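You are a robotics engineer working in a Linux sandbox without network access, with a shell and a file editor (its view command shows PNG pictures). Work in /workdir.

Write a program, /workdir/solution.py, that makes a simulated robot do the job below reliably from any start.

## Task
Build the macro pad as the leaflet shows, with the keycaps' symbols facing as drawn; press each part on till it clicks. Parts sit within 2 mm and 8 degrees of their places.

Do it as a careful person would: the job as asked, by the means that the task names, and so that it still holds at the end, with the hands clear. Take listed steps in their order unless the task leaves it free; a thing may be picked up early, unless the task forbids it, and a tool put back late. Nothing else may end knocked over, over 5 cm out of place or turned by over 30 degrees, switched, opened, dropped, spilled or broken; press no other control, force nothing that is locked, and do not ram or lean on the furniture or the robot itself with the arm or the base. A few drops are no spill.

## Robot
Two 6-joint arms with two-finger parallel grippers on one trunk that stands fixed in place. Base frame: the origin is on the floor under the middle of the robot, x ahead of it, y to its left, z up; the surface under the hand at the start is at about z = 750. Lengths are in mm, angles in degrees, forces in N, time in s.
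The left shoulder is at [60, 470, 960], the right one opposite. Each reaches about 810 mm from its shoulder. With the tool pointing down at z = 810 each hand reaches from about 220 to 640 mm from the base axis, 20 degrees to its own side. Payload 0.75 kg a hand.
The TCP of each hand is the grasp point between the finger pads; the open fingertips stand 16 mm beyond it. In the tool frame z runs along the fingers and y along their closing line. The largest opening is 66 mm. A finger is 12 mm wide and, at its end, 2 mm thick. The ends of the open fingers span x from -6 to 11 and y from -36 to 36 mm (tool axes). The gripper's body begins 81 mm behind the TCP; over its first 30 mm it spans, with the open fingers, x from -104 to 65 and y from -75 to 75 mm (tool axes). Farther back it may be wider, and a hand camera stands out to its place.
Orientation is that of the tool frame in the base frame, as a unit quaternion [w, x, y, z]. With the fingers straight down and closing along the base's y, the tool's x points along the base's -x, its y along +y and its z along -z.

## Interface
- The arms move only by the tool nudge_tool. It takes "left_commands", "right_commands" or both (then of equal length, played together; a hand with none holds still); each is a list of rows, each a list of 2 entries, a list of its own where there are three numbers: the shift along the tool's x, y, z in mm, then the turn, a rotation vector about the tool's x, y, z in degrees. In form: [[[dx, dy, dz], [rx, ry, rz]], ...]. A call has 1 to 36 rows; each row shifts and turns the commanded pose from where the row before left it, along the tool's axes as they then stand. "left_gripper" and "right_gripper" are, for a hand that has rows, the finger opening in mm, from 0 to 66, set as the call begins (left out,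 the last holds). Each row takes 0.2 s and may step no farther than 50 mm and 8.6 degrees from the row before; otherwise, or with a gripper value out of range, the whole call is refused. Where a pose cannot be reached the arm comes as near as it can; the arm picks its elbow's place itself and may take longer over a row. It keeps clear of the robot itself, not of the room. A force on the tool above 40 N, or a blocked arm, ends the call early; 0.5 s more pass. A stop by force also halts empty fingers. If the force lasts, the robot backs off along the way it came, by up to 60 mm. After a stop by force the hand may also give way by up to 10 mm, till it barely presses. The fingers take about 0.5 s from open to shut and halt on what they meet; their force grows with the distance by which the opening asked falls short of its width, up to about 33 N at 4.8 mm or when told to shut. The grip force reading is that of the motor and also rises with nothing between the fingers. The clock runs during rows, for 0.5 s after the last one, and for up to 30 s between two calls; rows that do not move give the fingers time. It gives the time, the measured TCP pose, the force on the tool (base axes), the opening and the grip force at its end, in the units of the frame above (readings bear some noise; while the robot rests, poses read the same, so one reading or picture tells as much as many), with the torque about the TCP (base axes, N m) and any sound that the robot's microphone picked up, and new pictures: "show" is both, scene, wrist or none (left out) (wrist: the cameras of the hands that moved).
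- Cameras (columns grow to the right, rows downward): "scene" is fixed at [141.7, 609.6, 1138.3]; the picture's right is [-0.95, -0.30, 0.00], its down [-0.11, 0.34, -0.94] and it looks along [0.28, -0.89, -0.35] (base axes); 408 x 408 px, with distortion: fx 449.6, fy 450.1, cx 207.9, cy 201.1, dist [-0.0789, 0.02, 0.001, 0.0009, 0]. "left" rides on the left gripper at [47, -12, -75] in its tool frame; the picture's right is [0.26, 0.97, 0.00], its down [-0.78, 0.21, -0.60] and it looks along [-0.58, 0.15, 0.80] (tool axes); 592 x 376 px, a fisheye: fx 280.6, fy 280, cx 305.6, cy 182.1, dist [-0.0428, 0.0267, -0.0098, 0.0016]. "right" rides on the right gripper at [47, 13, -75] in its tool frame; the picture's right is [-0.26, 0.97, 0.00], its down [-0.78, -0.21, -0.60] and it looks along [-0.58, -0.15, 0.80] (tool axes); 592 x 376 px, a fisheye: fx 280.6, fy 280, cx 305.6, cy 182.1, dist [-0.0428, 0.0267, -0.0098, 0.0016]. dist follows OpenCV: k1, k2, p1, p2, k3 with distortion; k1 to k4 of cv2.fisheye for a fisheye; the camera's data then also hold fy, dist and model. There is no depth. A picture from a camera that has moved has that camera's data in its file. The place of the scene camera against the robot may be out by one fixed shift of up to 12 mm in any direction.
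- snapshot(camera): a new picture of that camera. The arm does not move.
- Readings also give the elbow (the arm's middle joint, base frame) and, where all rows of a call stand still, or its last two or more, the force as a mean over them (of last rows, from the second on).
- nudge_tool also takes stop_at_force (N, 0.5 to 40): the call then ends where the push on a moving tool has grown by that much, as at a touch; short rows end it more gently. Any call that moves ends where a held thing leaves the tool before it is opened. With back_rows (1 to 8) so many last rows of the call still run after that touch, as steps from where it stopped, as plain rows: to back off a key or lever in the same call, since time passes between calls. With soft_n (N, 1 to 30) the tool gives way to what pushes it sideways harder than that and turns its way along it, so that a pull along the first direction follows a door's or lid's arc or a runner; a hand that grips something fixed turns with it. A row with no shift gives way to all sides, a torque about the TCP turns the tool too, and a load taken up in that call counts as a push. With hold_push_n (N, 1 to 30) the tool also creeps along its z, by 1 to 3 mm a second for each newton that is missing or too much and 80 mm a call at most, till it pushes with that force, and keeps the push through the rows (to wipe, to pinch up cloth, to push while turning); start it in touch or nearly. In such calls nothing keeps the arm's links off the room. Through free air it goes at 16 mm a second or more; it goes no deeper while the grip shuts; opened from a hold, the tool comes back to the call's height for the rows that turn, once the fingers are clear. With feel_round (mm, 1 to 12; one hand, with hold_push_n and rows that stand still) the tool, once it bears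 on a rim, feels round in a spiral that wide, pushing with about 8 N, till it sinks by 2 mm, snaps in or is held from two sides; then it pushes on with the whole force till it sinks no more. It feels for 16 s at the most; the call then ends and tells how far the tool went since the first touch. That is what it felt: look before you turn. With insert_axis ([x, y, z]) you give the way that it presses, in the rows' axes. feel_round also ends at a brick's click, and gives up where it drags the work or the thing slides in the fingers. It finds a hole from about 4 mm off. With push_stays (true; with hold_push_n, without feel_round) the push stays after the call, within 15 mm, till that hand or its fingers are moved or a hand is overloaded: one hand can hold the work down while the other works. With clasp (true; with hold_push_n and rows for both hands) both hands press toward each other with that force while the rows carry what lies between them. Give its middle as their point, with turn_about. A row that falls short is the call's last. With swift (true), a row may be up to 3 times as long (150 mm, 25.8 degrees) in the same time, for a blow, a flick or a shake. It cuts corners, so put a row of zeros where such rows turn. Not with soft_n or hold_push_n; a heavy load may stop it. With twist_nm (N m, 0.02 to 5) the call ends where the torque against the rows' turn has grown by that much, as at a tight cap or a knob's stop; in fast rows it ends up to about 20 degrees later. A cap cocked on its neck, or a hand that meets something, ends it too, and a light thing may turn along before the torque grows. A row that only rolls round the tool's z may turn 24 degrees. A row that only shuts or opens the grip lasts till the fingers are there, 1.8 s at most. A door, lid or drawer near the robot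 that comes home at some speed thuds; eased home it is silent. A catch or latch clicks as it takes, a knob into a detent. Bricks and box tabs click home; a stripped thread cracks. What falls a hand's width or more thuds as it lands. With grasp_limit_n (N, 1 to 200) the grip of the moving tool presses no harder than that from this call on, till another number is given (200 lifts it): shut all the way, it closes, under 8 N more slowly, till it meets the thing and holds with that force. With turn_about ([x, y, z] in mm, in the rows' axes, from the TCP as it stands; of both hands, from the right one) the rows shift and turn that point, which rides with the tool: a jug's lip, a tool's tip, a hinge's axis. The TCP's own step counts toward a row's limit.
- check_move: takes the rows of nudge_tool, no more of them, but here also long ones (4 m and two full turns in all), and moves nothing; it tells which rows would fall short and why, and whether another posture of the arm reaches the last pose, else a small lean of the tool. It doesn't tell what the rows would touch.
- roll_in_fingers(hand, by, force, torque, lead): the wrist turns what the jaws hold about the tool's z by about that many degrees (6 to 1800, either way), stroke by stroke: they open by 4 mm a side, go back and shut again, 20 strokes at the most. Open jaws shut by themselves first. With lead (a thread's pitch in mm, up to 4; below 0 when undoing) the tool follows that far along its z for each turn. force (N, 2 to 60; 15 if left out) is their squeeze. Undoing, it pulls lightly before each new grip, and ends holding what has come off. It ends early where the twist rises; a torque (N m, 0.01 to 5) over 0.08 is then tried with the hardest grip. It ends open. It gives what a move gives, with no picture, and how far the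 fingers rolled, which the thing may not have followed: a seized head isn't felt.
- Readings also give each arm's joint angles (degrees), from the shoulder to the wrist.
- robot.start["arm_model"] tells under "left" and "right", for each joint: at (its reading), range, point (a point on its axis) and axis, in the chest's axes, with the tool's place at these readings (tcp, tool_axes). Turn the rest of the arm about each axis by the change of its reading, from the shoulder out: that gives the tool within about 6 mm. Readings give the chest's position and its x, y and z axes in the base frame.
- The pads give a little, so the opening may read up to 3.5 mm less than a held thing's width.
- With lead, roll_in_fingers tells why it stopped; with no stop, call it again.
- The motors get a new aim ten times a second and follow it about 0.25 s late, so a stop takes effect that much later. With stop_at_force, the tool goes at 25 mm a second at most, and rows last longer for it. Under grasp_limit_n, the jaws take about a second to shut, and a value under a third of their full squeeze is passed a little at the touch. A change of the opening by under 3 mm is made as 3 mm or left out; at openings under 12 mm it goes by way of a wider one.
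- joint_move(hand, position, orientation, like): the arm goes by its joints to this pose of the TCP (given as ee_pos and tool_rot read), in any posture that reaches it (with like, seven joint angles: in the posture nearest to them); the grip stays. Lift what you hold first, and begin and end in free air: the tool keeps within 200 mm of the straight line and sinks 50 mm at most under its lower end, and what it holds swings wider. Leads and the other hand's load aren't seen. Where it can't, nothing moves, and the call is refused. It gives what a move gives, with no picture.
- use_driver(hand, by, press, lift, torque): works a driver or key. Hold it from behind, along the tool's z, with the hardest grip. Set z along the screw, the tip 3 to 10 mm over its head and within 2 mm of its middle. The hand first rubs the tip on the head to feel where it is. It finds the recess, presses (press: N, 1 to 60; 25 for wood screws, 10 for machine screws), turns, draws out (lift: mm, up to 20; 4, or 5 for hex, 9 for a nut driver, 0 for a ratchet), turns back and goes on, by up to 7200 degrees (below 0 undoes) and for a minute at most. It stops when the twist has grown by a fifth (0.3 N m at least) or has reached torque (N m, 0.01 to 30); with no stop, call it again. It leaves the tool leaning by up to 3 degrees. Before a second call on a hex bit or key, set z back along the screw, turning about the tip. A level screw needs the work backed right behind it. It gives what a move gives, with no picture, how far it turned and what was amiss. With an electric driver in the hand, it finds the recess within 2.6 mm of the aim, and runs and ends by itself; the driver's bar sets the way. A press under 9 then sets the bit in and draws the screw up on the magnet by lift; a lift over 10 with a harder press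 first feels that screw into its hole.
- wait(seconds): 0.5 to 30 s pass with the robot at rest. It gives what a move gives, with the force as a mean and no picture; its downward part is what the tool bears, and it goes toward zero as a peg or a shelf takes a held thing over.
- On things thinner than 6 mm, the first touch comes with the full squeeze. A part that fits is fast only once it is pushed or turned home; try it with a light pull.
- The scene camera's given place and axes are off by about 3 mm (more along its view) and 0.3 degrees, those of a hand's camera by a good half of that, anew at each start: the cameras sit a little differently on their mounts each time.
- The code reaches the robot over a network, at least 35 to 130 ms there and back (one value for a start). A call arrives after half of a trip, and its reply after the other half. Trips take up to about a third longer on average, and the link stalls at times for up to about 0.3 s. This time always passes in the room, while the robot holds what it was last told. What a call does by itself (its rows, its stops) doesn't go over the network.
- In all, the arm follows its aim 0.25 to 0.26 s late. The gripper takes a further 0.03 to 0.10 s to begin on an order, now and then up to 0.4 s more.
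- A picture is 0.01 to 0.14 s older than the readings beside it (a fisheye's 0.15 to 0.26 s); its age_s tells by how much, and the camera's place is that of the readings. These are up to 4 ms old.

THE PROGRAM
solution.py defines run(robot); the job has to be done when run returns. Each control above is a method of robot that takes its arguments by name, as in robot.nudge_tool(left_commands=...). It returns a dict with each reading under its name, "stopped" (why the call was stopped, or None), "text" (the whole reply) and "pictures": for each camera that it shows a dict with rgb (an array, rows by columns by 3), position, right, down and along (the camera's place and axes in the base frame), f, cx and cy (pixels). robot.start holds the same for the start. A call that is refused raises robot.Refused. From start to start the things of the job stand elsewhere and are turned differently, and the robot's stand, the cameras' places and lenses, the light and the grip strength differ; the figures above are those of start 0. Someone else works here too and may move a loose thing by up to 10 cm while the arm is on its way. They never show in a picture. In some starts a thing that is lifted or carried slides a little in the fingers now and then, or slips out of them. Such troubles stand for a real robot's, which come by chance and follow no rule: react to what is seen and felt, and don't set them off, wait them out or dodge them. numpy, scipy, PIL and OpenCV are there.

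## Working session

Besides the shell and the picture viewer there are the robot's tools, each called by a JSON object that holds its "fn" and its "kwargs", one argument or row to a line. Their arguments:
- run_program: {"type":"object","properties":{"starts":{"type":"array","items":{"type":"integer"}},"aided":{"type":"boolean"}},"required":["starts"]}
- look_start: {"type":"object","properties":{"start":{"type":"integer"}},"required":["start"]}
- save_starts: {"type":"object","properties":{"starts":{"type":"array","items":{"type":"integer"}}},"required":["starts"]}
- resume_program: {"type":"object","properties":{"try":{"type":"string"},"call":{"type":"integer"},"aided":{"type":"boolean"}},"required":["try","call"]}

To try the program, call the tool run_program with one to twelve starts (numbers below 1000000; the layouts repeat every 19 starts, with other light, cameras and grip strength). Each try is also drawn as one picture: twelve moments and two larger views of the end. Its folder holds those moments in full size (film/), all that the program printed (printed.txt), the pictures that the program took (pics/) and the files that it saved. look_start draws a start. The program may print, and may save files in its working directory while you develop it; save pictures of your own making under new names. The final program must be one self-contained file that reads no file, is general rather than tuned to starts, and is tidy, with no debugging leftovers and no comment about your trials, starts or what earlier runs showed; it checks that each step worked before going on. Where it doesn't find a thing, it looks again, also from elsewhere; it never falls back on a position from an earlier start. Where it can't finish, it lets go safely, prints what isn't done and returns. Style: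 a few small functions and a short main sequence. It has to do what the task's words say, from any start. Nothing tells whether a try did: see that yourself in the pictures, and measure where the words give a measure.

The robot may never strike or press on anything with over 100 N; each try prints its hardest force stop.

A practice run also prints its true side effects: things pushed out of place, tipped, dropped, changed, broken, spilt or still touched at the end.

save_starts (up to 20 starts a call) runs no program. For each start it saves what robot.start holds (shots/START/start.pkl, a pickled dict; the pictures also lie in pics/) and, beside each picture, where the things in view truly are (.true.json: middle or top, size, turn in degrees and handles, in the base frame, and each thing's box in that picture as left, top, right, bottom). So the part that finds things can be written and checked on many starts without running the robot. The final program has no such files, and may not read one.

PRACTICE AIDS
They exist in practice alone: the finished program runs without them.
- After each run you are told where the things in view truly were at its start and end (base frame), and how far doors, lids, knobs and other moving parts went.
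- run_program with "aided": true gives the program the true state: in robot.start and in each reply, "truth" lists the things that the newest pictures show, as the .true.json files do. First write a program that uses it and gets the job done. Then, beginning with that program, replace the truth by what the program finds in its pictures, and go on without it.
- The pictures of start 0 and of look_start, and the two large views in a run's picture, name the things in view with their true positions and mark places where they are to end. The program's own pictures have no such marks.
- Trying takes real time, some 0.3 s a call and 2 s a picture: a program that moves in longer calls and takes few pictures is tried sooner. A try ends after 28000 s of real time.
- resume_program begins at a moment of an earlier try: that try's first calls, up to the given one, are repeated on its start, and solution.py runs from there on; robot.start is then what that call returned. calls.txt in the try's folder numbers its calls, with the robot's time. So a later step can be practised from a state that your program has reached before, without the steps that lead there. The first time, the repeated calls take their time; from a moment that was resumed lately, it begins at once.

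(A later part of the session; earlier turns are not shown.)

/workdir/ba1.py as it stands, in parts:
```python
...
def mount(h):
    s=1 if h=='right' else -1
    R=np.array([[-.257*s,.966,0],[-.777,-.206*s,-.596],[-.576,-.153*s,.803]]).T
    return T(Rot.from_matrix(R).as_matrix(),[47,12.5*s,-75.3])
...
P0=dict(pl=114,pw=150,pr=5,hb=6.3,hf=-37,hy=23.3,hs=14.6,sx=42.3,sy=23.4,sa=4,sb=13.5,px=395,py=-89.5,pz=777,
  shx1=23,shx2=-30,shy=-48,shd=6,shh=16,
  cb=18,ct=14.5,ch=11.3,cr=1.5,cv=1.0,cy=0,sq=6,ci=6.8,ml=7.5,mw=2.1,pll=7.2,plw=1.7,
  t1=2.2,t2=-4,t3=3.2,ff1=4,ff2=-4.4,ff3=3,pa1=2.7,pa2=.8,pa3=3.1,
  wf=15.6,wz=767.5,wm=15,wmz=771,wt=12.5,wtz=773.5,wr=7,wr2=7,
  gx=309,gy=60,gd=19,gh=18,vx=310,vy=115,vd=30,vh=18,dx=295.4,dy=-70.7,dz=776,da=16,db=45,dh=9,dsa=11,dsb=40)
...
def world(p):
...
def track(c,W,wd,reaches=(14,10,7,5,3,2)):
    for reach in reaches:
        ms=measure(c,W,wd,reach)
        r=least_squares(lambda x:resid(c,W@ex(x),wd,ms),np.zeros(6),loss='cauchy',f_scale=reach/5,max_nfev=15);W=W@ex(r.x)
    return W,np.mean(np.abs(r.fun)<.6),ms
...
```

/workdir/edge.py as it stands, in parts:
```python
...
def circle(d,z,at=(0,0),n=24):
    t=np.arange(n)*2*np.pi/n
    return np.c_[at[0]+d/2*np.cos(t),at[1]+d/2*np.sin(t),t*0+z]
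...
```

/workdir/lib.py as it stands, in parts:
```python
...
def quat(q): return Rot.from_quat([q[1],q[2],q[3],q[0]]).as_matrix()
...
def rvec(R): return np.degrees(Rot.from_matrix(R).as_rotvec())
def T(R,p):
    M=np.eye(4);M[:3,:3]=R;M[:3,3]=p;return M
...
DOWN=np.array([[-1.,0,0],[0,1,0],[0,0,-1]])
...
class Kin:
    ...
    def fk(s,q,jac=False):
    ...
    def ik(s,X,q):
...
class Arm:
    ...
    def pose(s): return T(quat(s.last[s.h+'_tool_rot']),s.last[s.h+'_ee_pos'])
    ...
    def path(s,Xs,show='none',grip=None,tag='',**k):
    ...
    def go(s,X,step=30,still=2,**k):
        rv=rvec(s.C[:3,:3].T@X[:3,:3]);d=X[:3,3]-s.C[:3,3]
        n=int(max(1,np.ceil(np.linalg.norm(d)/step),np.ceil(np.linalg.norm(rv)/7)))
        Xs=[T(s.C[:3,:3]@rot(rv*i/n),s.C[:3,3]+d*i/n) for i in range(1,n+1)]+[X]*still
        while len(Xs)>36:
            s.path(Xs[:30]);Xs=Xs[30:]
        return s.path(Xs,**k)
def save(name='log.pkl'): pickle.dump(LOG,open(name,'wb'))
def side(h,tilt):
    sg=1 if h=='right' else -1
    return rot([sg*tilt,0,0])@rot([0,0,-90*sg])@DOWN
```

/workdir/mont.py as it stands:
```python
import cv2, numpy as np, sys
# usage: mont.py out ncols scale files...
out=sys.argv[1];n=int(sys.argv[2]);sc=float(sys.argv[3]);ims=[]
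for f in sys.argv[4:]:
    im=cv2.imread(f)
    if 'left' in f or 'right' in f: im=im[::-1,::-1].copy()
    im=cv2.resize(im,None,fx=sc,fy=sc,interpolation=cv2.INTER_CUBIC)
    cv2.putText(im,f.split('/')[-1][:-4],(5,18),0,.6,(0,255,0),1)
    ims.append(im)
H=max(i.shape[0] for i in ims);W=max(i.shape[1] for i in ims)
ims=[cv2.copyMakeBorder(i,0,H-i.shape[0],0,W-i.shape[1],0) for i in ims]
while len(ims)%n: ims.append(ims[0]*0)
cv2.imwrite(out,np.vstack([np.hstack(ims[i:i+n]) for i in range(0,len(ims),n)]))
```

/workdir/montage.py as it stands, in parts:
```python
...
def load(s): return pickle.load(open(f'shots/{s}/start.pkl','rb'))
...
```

View /workdir/v/m.png

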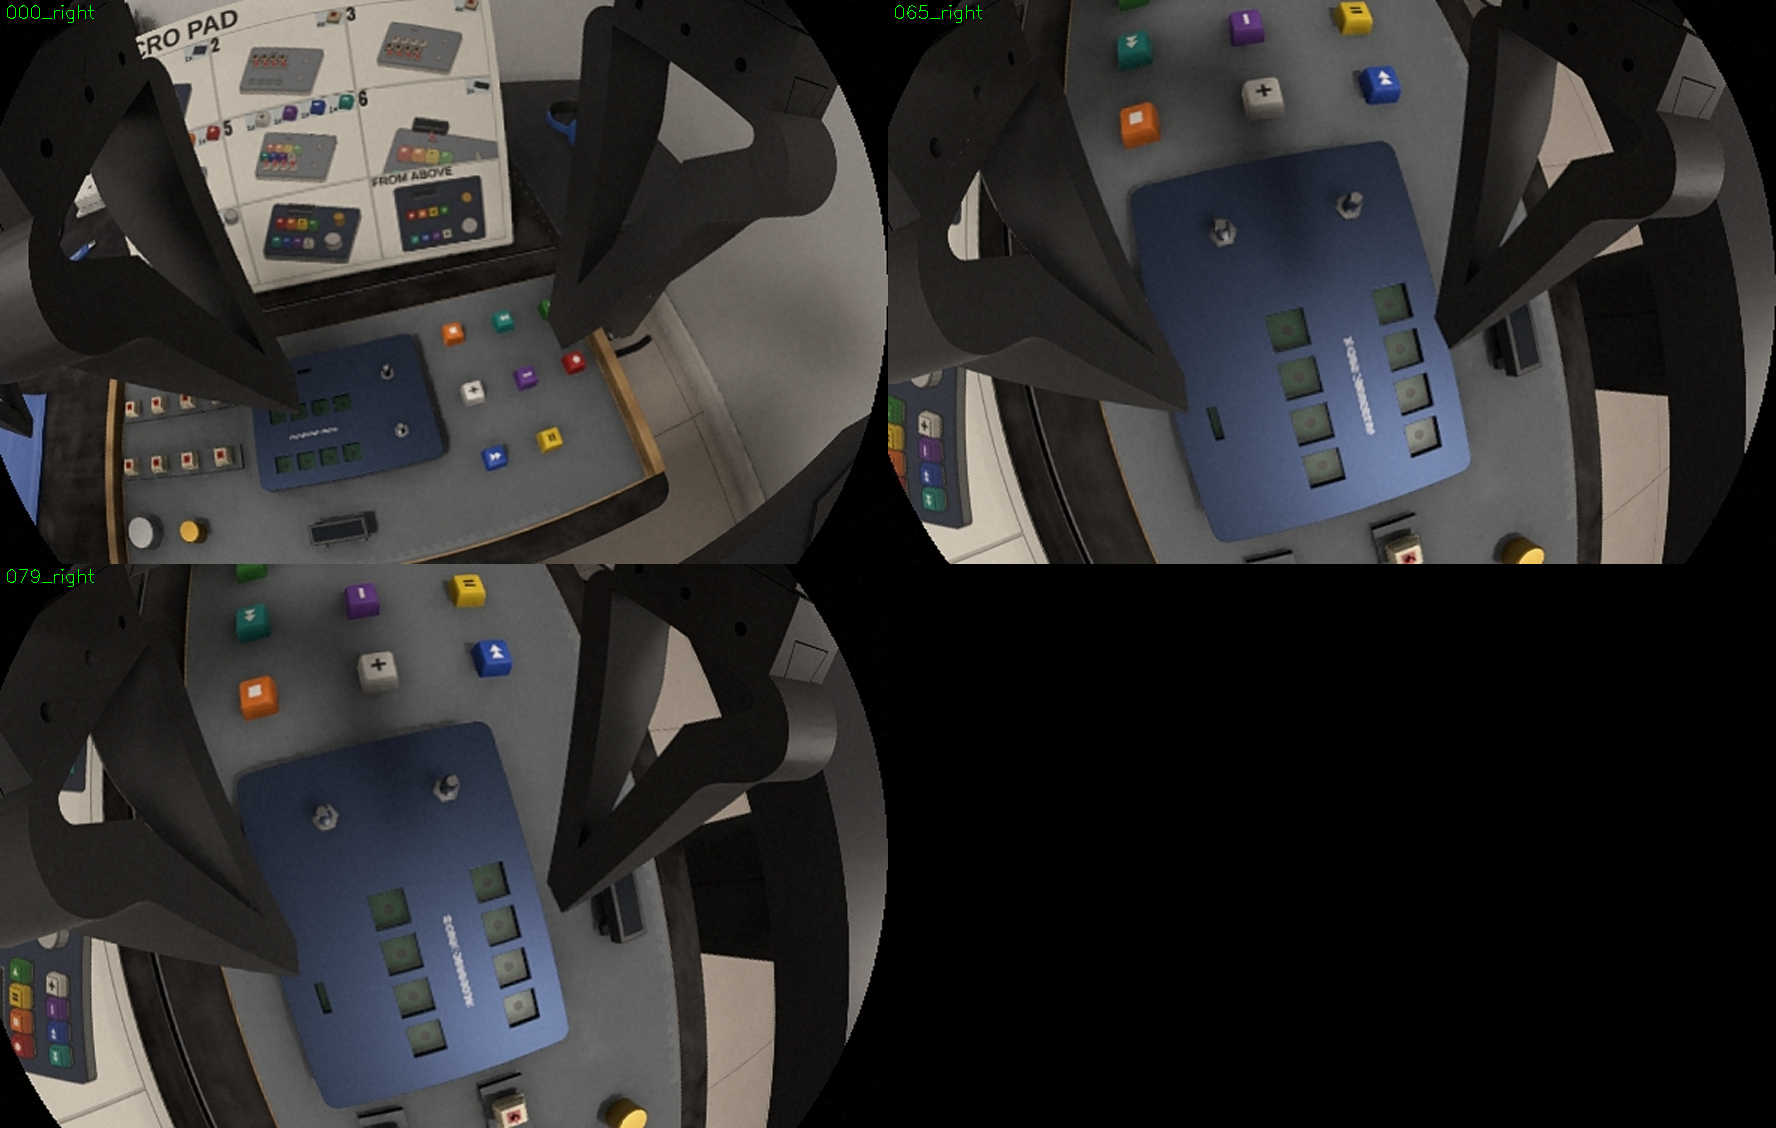

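```bash
cd /workdir && cat > t1.py <<'E'
from ba1 import *
L=pickle.load(open('runs/007_start0/log.pkl','rb'));cs=[]
for e in L:
    r=e['rep'];h=e['h']
    if h in r['pictures']:
        c=r['pictures'][h];c['h']=h;c['open']=r[h+'_opening'];c['X']=T(quat(r[h+'_tool_rot']),r[h+'_ee_pos']);cs.append(c)
wd=world(P0)
for c in cs:
    X=c['X'].copy();X[:3,:3]=rot([1.5,.2,-1.1])@X[:3,:3];X[:3,3]+=[1.5,1,3]
    oth={k:v for k,v in wd.items() if k not in('pad','shaft0','shaft1')}
    pad={k:v for k,v in wd.items() if k in('pad','shaft0','shaft1')}
    W,q,ms=track(c,X@mount('right'),oth)
    W2,q2,ms=track(c,W,pad)
    D=W@inv(W2)
    print(q,q2,ap(D,[395,-90,776]),rvec(D[:3,:3]))
print(L[-1]['rep']['text'])
print(L[-8]['rep']['text'])
E
python3 t1.py; cat start0/pics/000_right.json | head -50; ls start0 start0/*
```

```text
0.9047619047619048 0.9658119658119658 [394.99 -90.17 775.87] [-0.09 -0.02  0.01]
0.899135446685879 0.9649122807017544 [400.09 -86.47 775.85] [-0.19 -0.14  1.52]
clock: 73.3
left_ee_pos: [299.0, 250.5, 970.4]
left_tool_rot: [0.0, -0.001, 1.0, -0.002]
left_contact_force: [1.0, -1.5, -1.0]
left_mean force: [1.19, -1.21, -0.24]
left_wrist_torque: [0.03, -0.01, 0.01]
left_opening: 65.9
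left_finger_force: 0.1
left_joint angles: [42.5, -3.9, 0.0, 112.0, 0.1, 71.8, 42.5]
left_elbow: [89.0, 444.0, 1263.0]
right_ee_pos: [398.9, -99.5, 852.1]
right_tool_rot: [-0.184, 0.681, 0.685, 0.183]
right_contact_force: [-6.8, -5.5, 2.6]
right_mean force: [-6.74, -4.66, 1.09]
right_wrist_torque: [0.09, -0.2, -0.17]
right_opening: 65.9
right_finger_force: 0.0
right_joint angles: [38.5, 27.2, 0.0, 98.5, 37.1, 40.8, 102.5]
right_elbow: [208.9, -352.1, 1200.0]
right joints allow a turn about the tool's z of: [70.0, -270.0]
chest position: [-0.1, 0.1, 960.0]
chest axes: [[1.0, 0.0, 0.0], [0.0, 1.0, 0.0], [0.0, 0.0, 1.0]]
clock: 62.2
left_ee_pos: [299.1, 250.3, 970.2]
left_tool_rot: [0.0, 0.0, 1.0, -0.001]
left_contact_force: [1.3, -1.3, -0.5]
left_mean force: [1.34, -1.62, -0.23]
left_wrist_torque: [0.04, 0.01, 0.01]
left_opening: 65.9
left_finger_force: 0.1
left_joint angles: [42.5, -3.8, 0.0, 112.0, 0.1, 71.8, 42.5]
left_elbow: [89.1, 442.9, 1262.9]
right_ee_pos: [330.5, -149.0, 780.3]
right_tool_rot: [-0.187, 0.681, 0.685, 0.179]
right_contact_force: [-13.1, -11.4, 10.9]
right_mean force: [-12.91, -10.91, 10.22]
right_wrist_torque: [-0.06, -0.26, -0.31]
right_opening: 0.0
right_finger_force: 23.7
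right_joint angles: [39.0, 26.1, 0.0, 120.4, 60.6, 27.1, 75.1]
right_elbow: [204.0, -352.9, 1203.0]
right joints allow a turn about the tool's z of: [100.0, -250.0]
chest position: [-0.3, -0.0, 960.0]
chest axes: [[1.0, 0.0, 0.0003], [0.0, 1.0, 0.0001], [-0.0003, -0.0001, 1.0]]
{"position": [272.9, -137.0, 1094.6], "right": [0.2541, 0.967, -0.0141], "down": [0.7807, -0.1964, 0.5932], "along": [0.5709, -0.1618, -0.8049], "f": 280.6, "cx": 305.6, "cy": 182.1, "fy": 280.0, "dist": [-0.0428, 0.0267, -0.0098, 0.0016], "model": "fisheye", "age_s": 0.187}start0:
pics

start0/pics:
000_left.json
000_left.png
000_right.json
000_right.png
000_scene.json
000_scene.png
```

```bash
cd /workdir && python3 -c "
import pickle;print({k:round(float(v),2) for k,v in pickle.load(open('P1.pkl','rb')).items()})" && python3 mont.py v/m.png 3 1.0 runs/005_start0/pics/03*left.png && cat runs/005_start0/solution.py; cat g2.py; cat shots/0/pics/000_right.true.json | head -c 1500
```

```text
{'pl': 113.93, 'pw': 149.9, 'pr': 5.72, 'hb': 5.92, 'hf': -37.03, 'hy': 23.51, 'hs': 14.47, 'sx': 41.95, 'sy': 23.4, 'sa': 3.78, 'sb': 13.11, 'px': 395.03, 'py': -89.94, 'pz': 775.79, 'shx1': 21.98, 'shx2': -29.04, 'shy': -46.99, 'shd': 5.81, 'shh': 14.02, 'cb': 17.78, 'ct': 14.49, 'ch': 11.69, 'cr': 2.17, 'cv': 4.77, 'cy': 0.02, 'sq': 6.06, 'ci': 6.64, 'ml': 7.54, 'mw': 2.15, 'pll': 7.02, 'plw': 1.68, 't1': 2.64, 't2': -4.23, 't3': 3.3, 'ff1': 4.25, 'ff2': -4.29, 'ff3': 3.77, 'pa1': 2.67, 'pa2': 0.83, 'pa3': 3.05, 'wf': 15.19, 'wz': 766.68, 'wm': 15.41, 'wmz': 768.54, 'wt': 11.74, 'wtz': 773.6, 'wr': 6.37, 'wr2': 6.38, 'gx': 310.22, 'gy': 59.67, 'gd': 18.76, 'gh': 16.98, 'vx': 310.24, 'vy': 114.82, 'vd': 28.72, 'vh': 17.43, 'dx': 297.05, 'dy': -70.04, 'dz': 774.27, 'da': 14.78, 'db': 44.97, 'dh': 10.95, 'dsa':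 11.9, 'dsb': 39.95}
import sys,os
sys.path.insert(0,'/workdir')
from lib import *
def run(robot):
    r=Arm(robot,'right');l=Arm(robot,'left')
    l.go(T(DOWN,[300,250,970]))
    S=side('right',30)
    r.go(T(S,[400,-80,880]))
    for p,R,g in [([400,-80,850],S,66),([400,-80,820],S,66),([420,-60,810],S,30),([380,-60,810],S,18),([400,-130,830],S,0),([400,-160,820],S,66),
              ([400,-230,830],S,66),([390,-250,800],S,66),([310,-80,820],S,66),([305,-80,800],side('right',10),66),([400,0,830],S,66),([380,55,810],S,66),([320,80,820],S,66),
              ([400,-80,860],DOWN,66),([370,-80,820],rot([0,-30,0])@DOWN,66),([350,-150,800],rot([0,-20,0])@DOWN,66),([290,-80,790],rot([0,-25,0])@DOWN,66),([340,-80,850],rot([0,25,0])@DOWN,66)]:
        r.go(T(R,p),show='wrist',grip=g)
    r.go(T(DOWN,[330,-200,930]))
    S=side('left',30)
    l.go(T(S,[400,80,900]))
    for p,R,g in [([400,70,850],S,66),([380,55,800],S,30),([400,-60,850],S,18),([400,-70,815],S,0),([310,100,820],S,66),([310,80,800],side('left',10),66)]:
        l.go(T(R,p),show='wrist',grip=g)
    l.go(T(DOWN,[330,150,930]))
    l.go(T(side('left',50),[330,90,930]))
    r.go(T(DOWN,[330,-40,900]),grip=18)
    l.go(T(side('left',60),[330,80,900]),show='both')
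    r.go(T(side('right',0),[330,-60,900]),grip=18)
    l.go(T(side('left',60),[330,80,900]),show='both')
    save()
from edge import *
from scipy.optimize import least_squares
c=loadpic('runs/005_start0/pics/011_right.png')
def mount(h):
    s=1 if h=='right' else -1
    R=np.array([[-.257*s,.966,0],[-.777,-.206*s,-.596],[-.576,-.153*s,.803]]).T
    return T(Rot.from_matrix(R).as_matrix(),[47,12.5*s,-75.3])
M=inv(mount('right'))
for name,sg,o in [('A1',-1,{65.5:(364,212),30:(322,221.5),17.9:(307.5,226)}),('A2',-1,{65.5:(374,231.5),30:(332,243),17.9:(316,247)}),
  ('B2',1,{65.5:(199,274),30:(247,264),17.9:(264.5,261),0:(291,254)}),('B1',1,{65.5:(198,253),30:(244,246)}),
  ('Atop',-1,{65.5:(392,8),30:(342,5),17.9:(320,5),0:(286,8)}),('Aapex',-1,{65.5:(385,189),30:(338,199),17.9:(320,204)}),('Ash',-1,{30:(404,160),17.9:(379,168),0:(336,174)}),
  ('Bsh',1,{65.5:(100,225),30:(186,204),0:(292,187)}),('Aback',-1,{30:(441,157),17.9:(418,162),0:(366,172)}),('Bouter',1,{17.9:(108,228),0:(186,217)}),('Aouter',-1,{17.9:(433,166),0:(407,168)})]:
    r=least_squares(lambda x:np.concatenate([proj(c,ap(M,x+[0,sg*g/2,0]))-flip(u) for g,u in o.items()]),[0,0,0.])
    print(name,r.x,np.abs(r.fun).max())
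ims=[]
for h in ['right','left']:
  row=[]
  for s in range(10):
    c=pickle.load(open(f'shots/{s}/start.pkl','rb'))['pictures'][h]
    im=(255*(c['rgb'][::-1,::-1,::-1]/255.)**.5).astype(np.uint8)
    a=[im[190:250,350:400],im[235:295,165:215]] if h=='right' else [im[195:255,175:225],im[240:300,355:405]]
    row.append(cv2.resize(np.vstack(a),None,fx=3.8,fy=3.8,interpolation=cv2.INTER_CUBIC))
  ims.append(np.hstack(row))
cv2.imwrite('v/a.png',np.vstack(ims))
{"time_s": 0.0, "things": [{"name": "key switch", "centre": [435.0, 125.0, 768.0], "size": [16.0, 16.0, 18.0], "yaw": -90.0, "tilt": 0, "foot_top_z": [759.0, 777.0], "box": [497, 96, 510, 110]}, {"name": "key switch", "centre": [435.0, 90.0, 768.0], "size": [16.0, 16.0, 18.0], "yaw": -90.0, "tilt": 0, "foot_top_z": [759.0, 777.0], "box": [479, 98, 492, 113]}, {"name": "key switch", "centre": [435.0, 55.0, 768.0], "size": [16.0, 16.0, 18.0], "yaw": -90.0, "tilt": 0, "foot_top_z": [759.0, 777.0], "box": [460, 102, 472, 113]}, {"name": "key switch", "centre": [435.0, 20.0, 768.0], "size": [16.0, 16.0, 18.0], "yaw": -90.0, "tilt": 0, "foot_top_z": [759.0, 777.0]}, {"name": "key switch", "centre": [375.0, 125.0, 768.0], "size": [16.0, 16.0, 18.0], "yaw": -90.0, "tilt": 0, "foot_top_z": [759.0, 777.0], "box": [497, 57, 511, 73]}, {"name": "key switch", "centre": [375.0, 90.0, 768.0], "size": [16.0, 16.0, 18.0], "yaw": -90.0, "tilt": 0, "foot_top_z": [759.0, 777.0], "box": [478, 58, 493, 74]}, {"name": "key switch", "centre": [375.0, 55.0, 768.0], "size": [16.0, 16.0, 18.0], "yaw": -90.0, "tilt": 0, "foot_top_z": [759.0, 777.0], "box": [458, 61, 473, 77]}, {"name": "key switch", "centre": [375.0, 20.0, 768.0], "size": [16.0, 16.0, 18.0], "yaw": -90.0, "tilt": 0, "foot_top_z": [759.0, 777.0], "box": [436, 64, 450, 80]}, {"name":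 "red keycap", "centre": [387.0, -301.0, 764.0], "size": [18.0, 18.0, 12.0], "yaw": -90.0, "tilt": 0, "foot_top_z": [758.0, 769.0], "box": [201, 125, 219, 142
```

View /workdir/v/m.png

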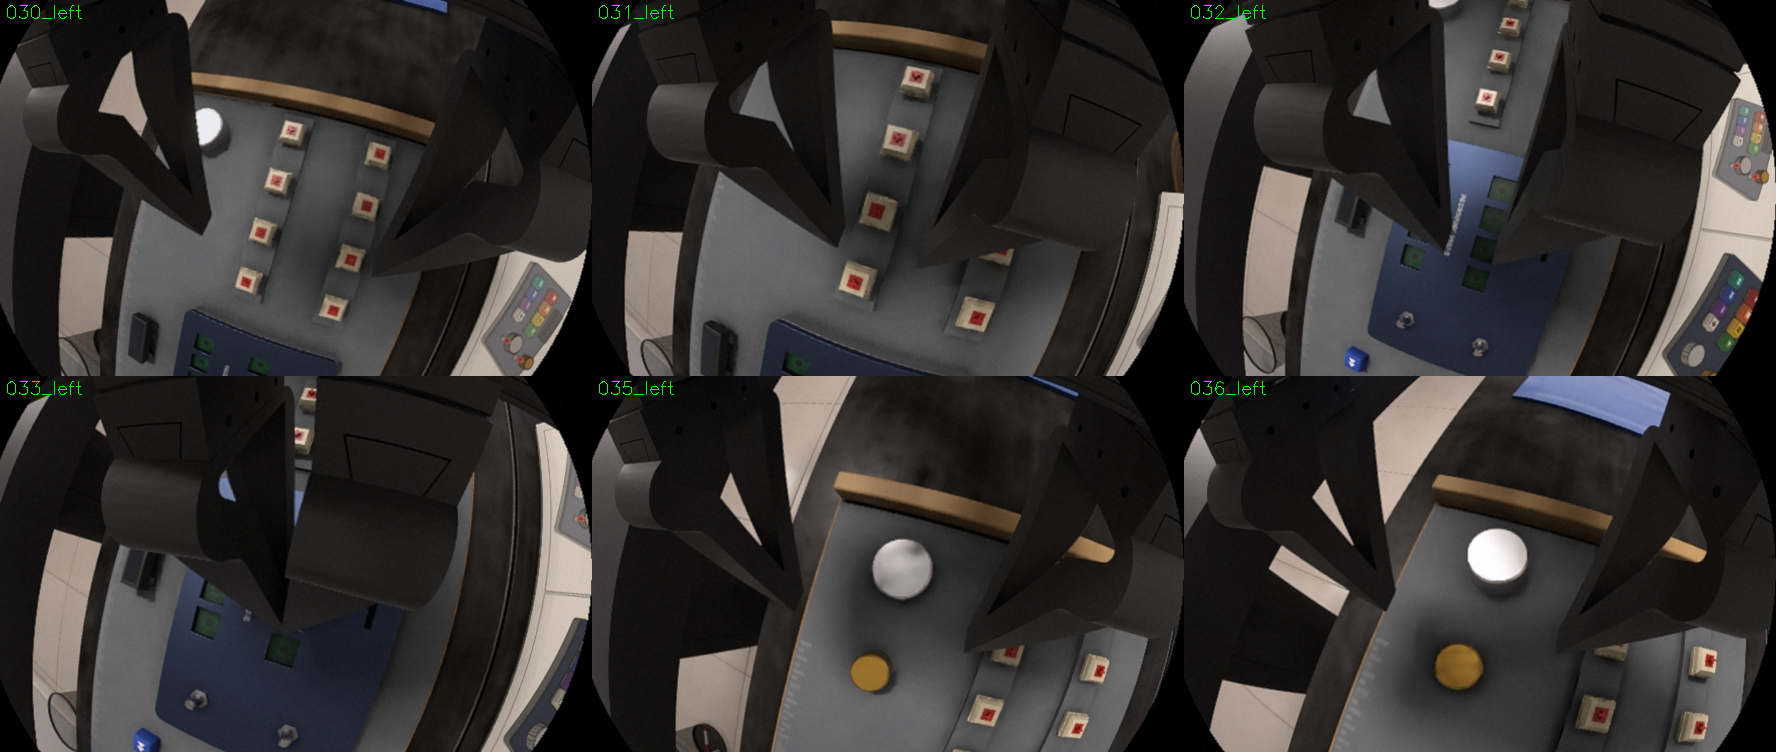

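```bash
cd /workdir && cat > solution.py <<'E'
import sys,os
sys.path.insert(0,'/workdir')
from lib import *
def run(robot):
    r=Arm(robot,'right');l=Arm(robot,'left')
    l.go(T(DOWN,[300,250,970]))
    S=side('right',30)
    r.go(T(S,[420,-80,850]),grip=18)
    q0=r.k.ik(r.C,r.q())[0];out=[]
    def to(dq,n=1):
        r.path([r.k.fk(q0+dq)]*n);q=r.k.ik(r.pose(),r.q())[0]
        out.append(np.r_[dq,q-q0,r.q()-q0,r.last['clock']])
    u=np.array([.5,1,1,1,1,1])
    for a in list(np.arange(0,1.5,.06))+[1.5]*4+list(np.arange(1.5,-1.5,-.06))+[-1.5]*4+list(np.arange(-1.5,1.2,.06)):
        to(a*u)
    np.save('ramp.npy',out)
E
```

```text
(no output)
```

{"fn": "run_program", "kwargs": {
  "starts": [0],
  "aided": true
}}

```text
start 0: the program ran to its end; ended at 115 s after 131 calls; force stops 0; side effects: none; picture: runs/008_start0/film.png
truly, at the start (base frame, mm): key switch middle [435.0, 125.0, 768.0], turned -90.0 degrees; key switch middle [435.0, 90.0, 768.0], turned -90.0 degrees; key switch middle [435.0, 55.0, 768.0], turned -90.0 degrees; key switch middle [435.0, 20.0, 768.0], turned -90.0 degrees; key switch middle [375.0, 125.0, 768.0], turned -90.0 degrees; key switch middle [375.0, 90.0, 768.0], turned -90.0 degrees; key switch middle [375.0, 55.0, 768.0], turned -90.0 degrees; key switch middle [375.0, 20.0, 768.0], turned -90.0 degrees; red keycap middle [387.0, -301.0, 764.0], turned -90.0 degrees; orange keycap middle [447.0, -203.0, 764.0], turned -90.0 degrees; yellow keycap middle [327.0, -252.0, 764.0], turned -90.0 degrees; green keycap middle [447.0, -301.0, 764.0], turned -90.0 degrees; teal keycap middle [447.0, -252.0, 764.0], turned -90.0 degrees; blue keycap middle [327.0, -203.0, 764.0], turned -90.0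 degrees; purple keycap middle [387.0, -252.0, 764.0], turned -90.0 degrees; white keycap middle [387.0, -203.0, 764.0], turned -90.0 degrees
truly, at the end (base frame, mm): key switch middle [435.0, 125.0, 768.0], turned -90.0 degrees; key switch middle [435.0, 90.0, 768.0], turned -90.0 degrees; key switch middle [435.0, 55.0, 768.0], turned -90.0 degrees; key switch middle [435.0, 20.0, 768.0], turned -90.0 degrees; key switch middle [375.0, 125.0, 768.0], turned -90.0 degrees; key switch middle [375.0, 90.0, 768.0], turned -90.0 degrees; key switch middle [375.0, 55.0, 768.0], turned -90.0 degrees; key switch middle [375.0, 20.0, 768.0], turned -90.0 degrees; red keycap middle [387.0, -301.0, 764.0], turned -90.0 degrees; orange keycap middle [447.0, -203.0, 764.0], turned -90.0 degrees; yellow keycap middle [327.0, -252.0, 764.0], turned -90.0 degrees; green keycap middle [447.0, -301.0, 764.0], turned -90.0 degrees; teal keycap middle [447.0, -252.0, 764.0], turned -90.0 degrees; blue keycap middle [327.0, -203.0, 764.0], turned -90.0 degrees; purple keycap middle [387.0, -252.0, 764.0], turned -90.0 degrees; white keycap middle [387.0, -203.0, 764.0], turned -90.0 degrees
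```

```bash
cd /workdir && python3 -c "import matplotlib; print(matplotlib.__version__)"; cat > plot.py <<'E'
import cv2,numpy as np
def plot(series,w=560,h=380,title='',xy=False):
    im=np.full((h,w,3),255,np.uint8);cols=[(200,0,0),(0,0,220),(0,150,0),(150,0,150),(0,150,200),(0,0,0)]
    S=[np.asarray(s,float) if xy else np.c_[np.arange(len(s)),s] for s in series]
    a=np.vstack(S);lo,hi=a.min(0),a.max(0);hi=np.maximum(hi,lo+1e-6)
    f=lambda p:np.c_[45+(p[:,0]-lo[0])/(hi[0]-lo[0])*(w-55),h-20-(p[:,1]-lo[1])/(hi[1]-lo[1])*(h-40)].astype(np.int32)
    for y in np.linspace(lo[1],hi[1],7):
        p=f(np.array([[lo[0],y],[hi[0],y]]));cv2.line(im,tuple(p[0].tolist()),tuple(p[1].tolist()),(220,220,220));cv2.putText(im,f'{y:.2f}',(0,int(p[0,1])),0,.4,(0,0,0))
    for x in np.linspace(lo[0],hi[0],6):
        p=f(np.array([[x,lo[1]]]));cv2.putText(im,f'{x:.1f}',(int(p[0,0])-15,h-4),0,.4,(0,0,0))
    for k,s in enumerate(S):
        p=f(s);cv2.polylines(im,[p],False,cols[k%6],1,cv2.LINE_AA)
        for u in p:cv2.circle(im,tuple(u.tolist()),2,cols[k%6],-1)
    cv2.putText(im,title,(60,14),0,.5,(0,0,0));return im
def grid(ims,n,out):
    while len(ims)%n: ims.append(ims[0]*0)
    cv2.imwrite(out,np.vstack([np.hstack(ims[i:i+n]) for i in range(0,len(ims),n)]))
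E
python3 -c "
from plot import *
a=np.load('runs/008_start0/ramp.npy')
grid([plot([a[:,j],a[:,6+j],a[:,j]-a[:,6+j]],title=str(j)) for j in range(6)],3,'v/p.png')"
```

```text
Traceback (most recent call last):
  File "<string>", line 1, in <module>
    import matplotlib; print(matplotlib.__version__)
    ^^^^^^^^^^^^^^^^^
ModuleNotFoundError: No module named 'matplotlib'
```

View /workdir/v/p.png

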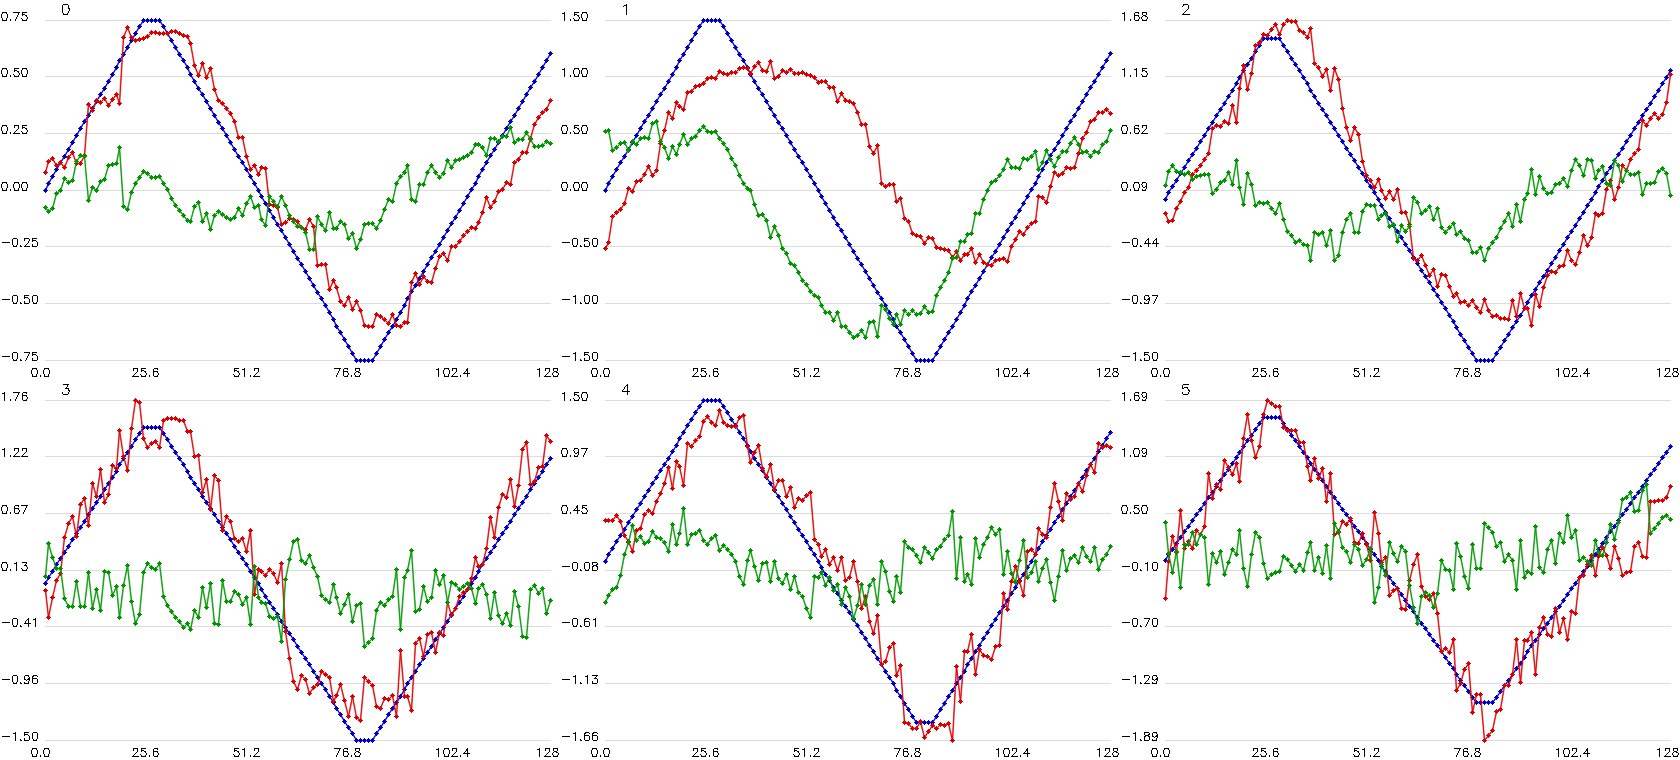

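```bash
cd /workdir && python3 -c "
from plot import *
a=np.load('runs/008_start0/ramp.npy')
grid([plot([a[:,12+j]-a[:,j],a[:,6+j]-a[:,j],a[:,12+j]-a[:,6+j]],title=str(j)) for j in range(6)],3,'v/p.png')
print(np.diff(a[:,-1]))"; head -20 runs/008_start0/calls.txt | cut -c1-250
```

```text
[0.8 0.9 0.8 0.9 0.9 0.8 0.9 0.8 0.9 0.8 0.8 0.9 0.8 0.9 0.8 0.8 0.9 0.8
 0.9 0.8 0.9 0.8 0.9 0.8 0.9 0.8 0.8 0.9 0.9 0.9 0.8 0.8 0.9 0.8 0.9 0.8
 0.8 0.9 0.8 0.9 0.8 0.9 0.8 0.8 0.9 0.8 0.9 0.8 0.9 0.9 0.9 0.9 0.8 0.9
 0.8 0.9 0.8 0.8 0.9 0.8 0.9 0.8 0.9 0.8 0.8 0.9 0.9 0.9 0.8 0.8 0.9 0.8
 0.9 0.8 0.8 1.  0.8 0.9 0.8 0.9 0.8 0.8 0.9 0.8 0.9 0.8 0.9 0.8 0.8 0.9
 0.8 0.9 0.8 0.9 0.8 0.8 0.9 0.8 0.9 0.8 0.8 0.9 0.8 0.9 0.8 0.9 0.8 0.8
 0.9 0.8 0.9 0.8 0.9 0.8 0.8 0.9 0.8 0.9 0.9 0.9 0.8 0.8 0.9 0.8 0.9 0.8
 0.9 0.8]
1 2.2 s nudge_tool
2 6.0 s nudge_tool
3 6.9 s nudge_tool
4 7.7 s nudge_tool
5 8.6 s nudge_tool
6 9.4 s nudge_tool
7 10.3 s nudge_tool
8 11.2 s nudge_tool
9 12.0 s nudge_tool
10 12.9 s nudge_tool
11 13.7 s nudge_tool
12 14.6 s nudge_tool
13 15.4 s nudge_tool
14 16.2 s nudge_tool
15 17.1 s nudge_tool
16 17.9 s nudge_tool
17 18.8 s nudge_tool
18 19.6 s nudge_tool
19 20.4 s nudge_tool
20 21.3 s nudge_tool
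```

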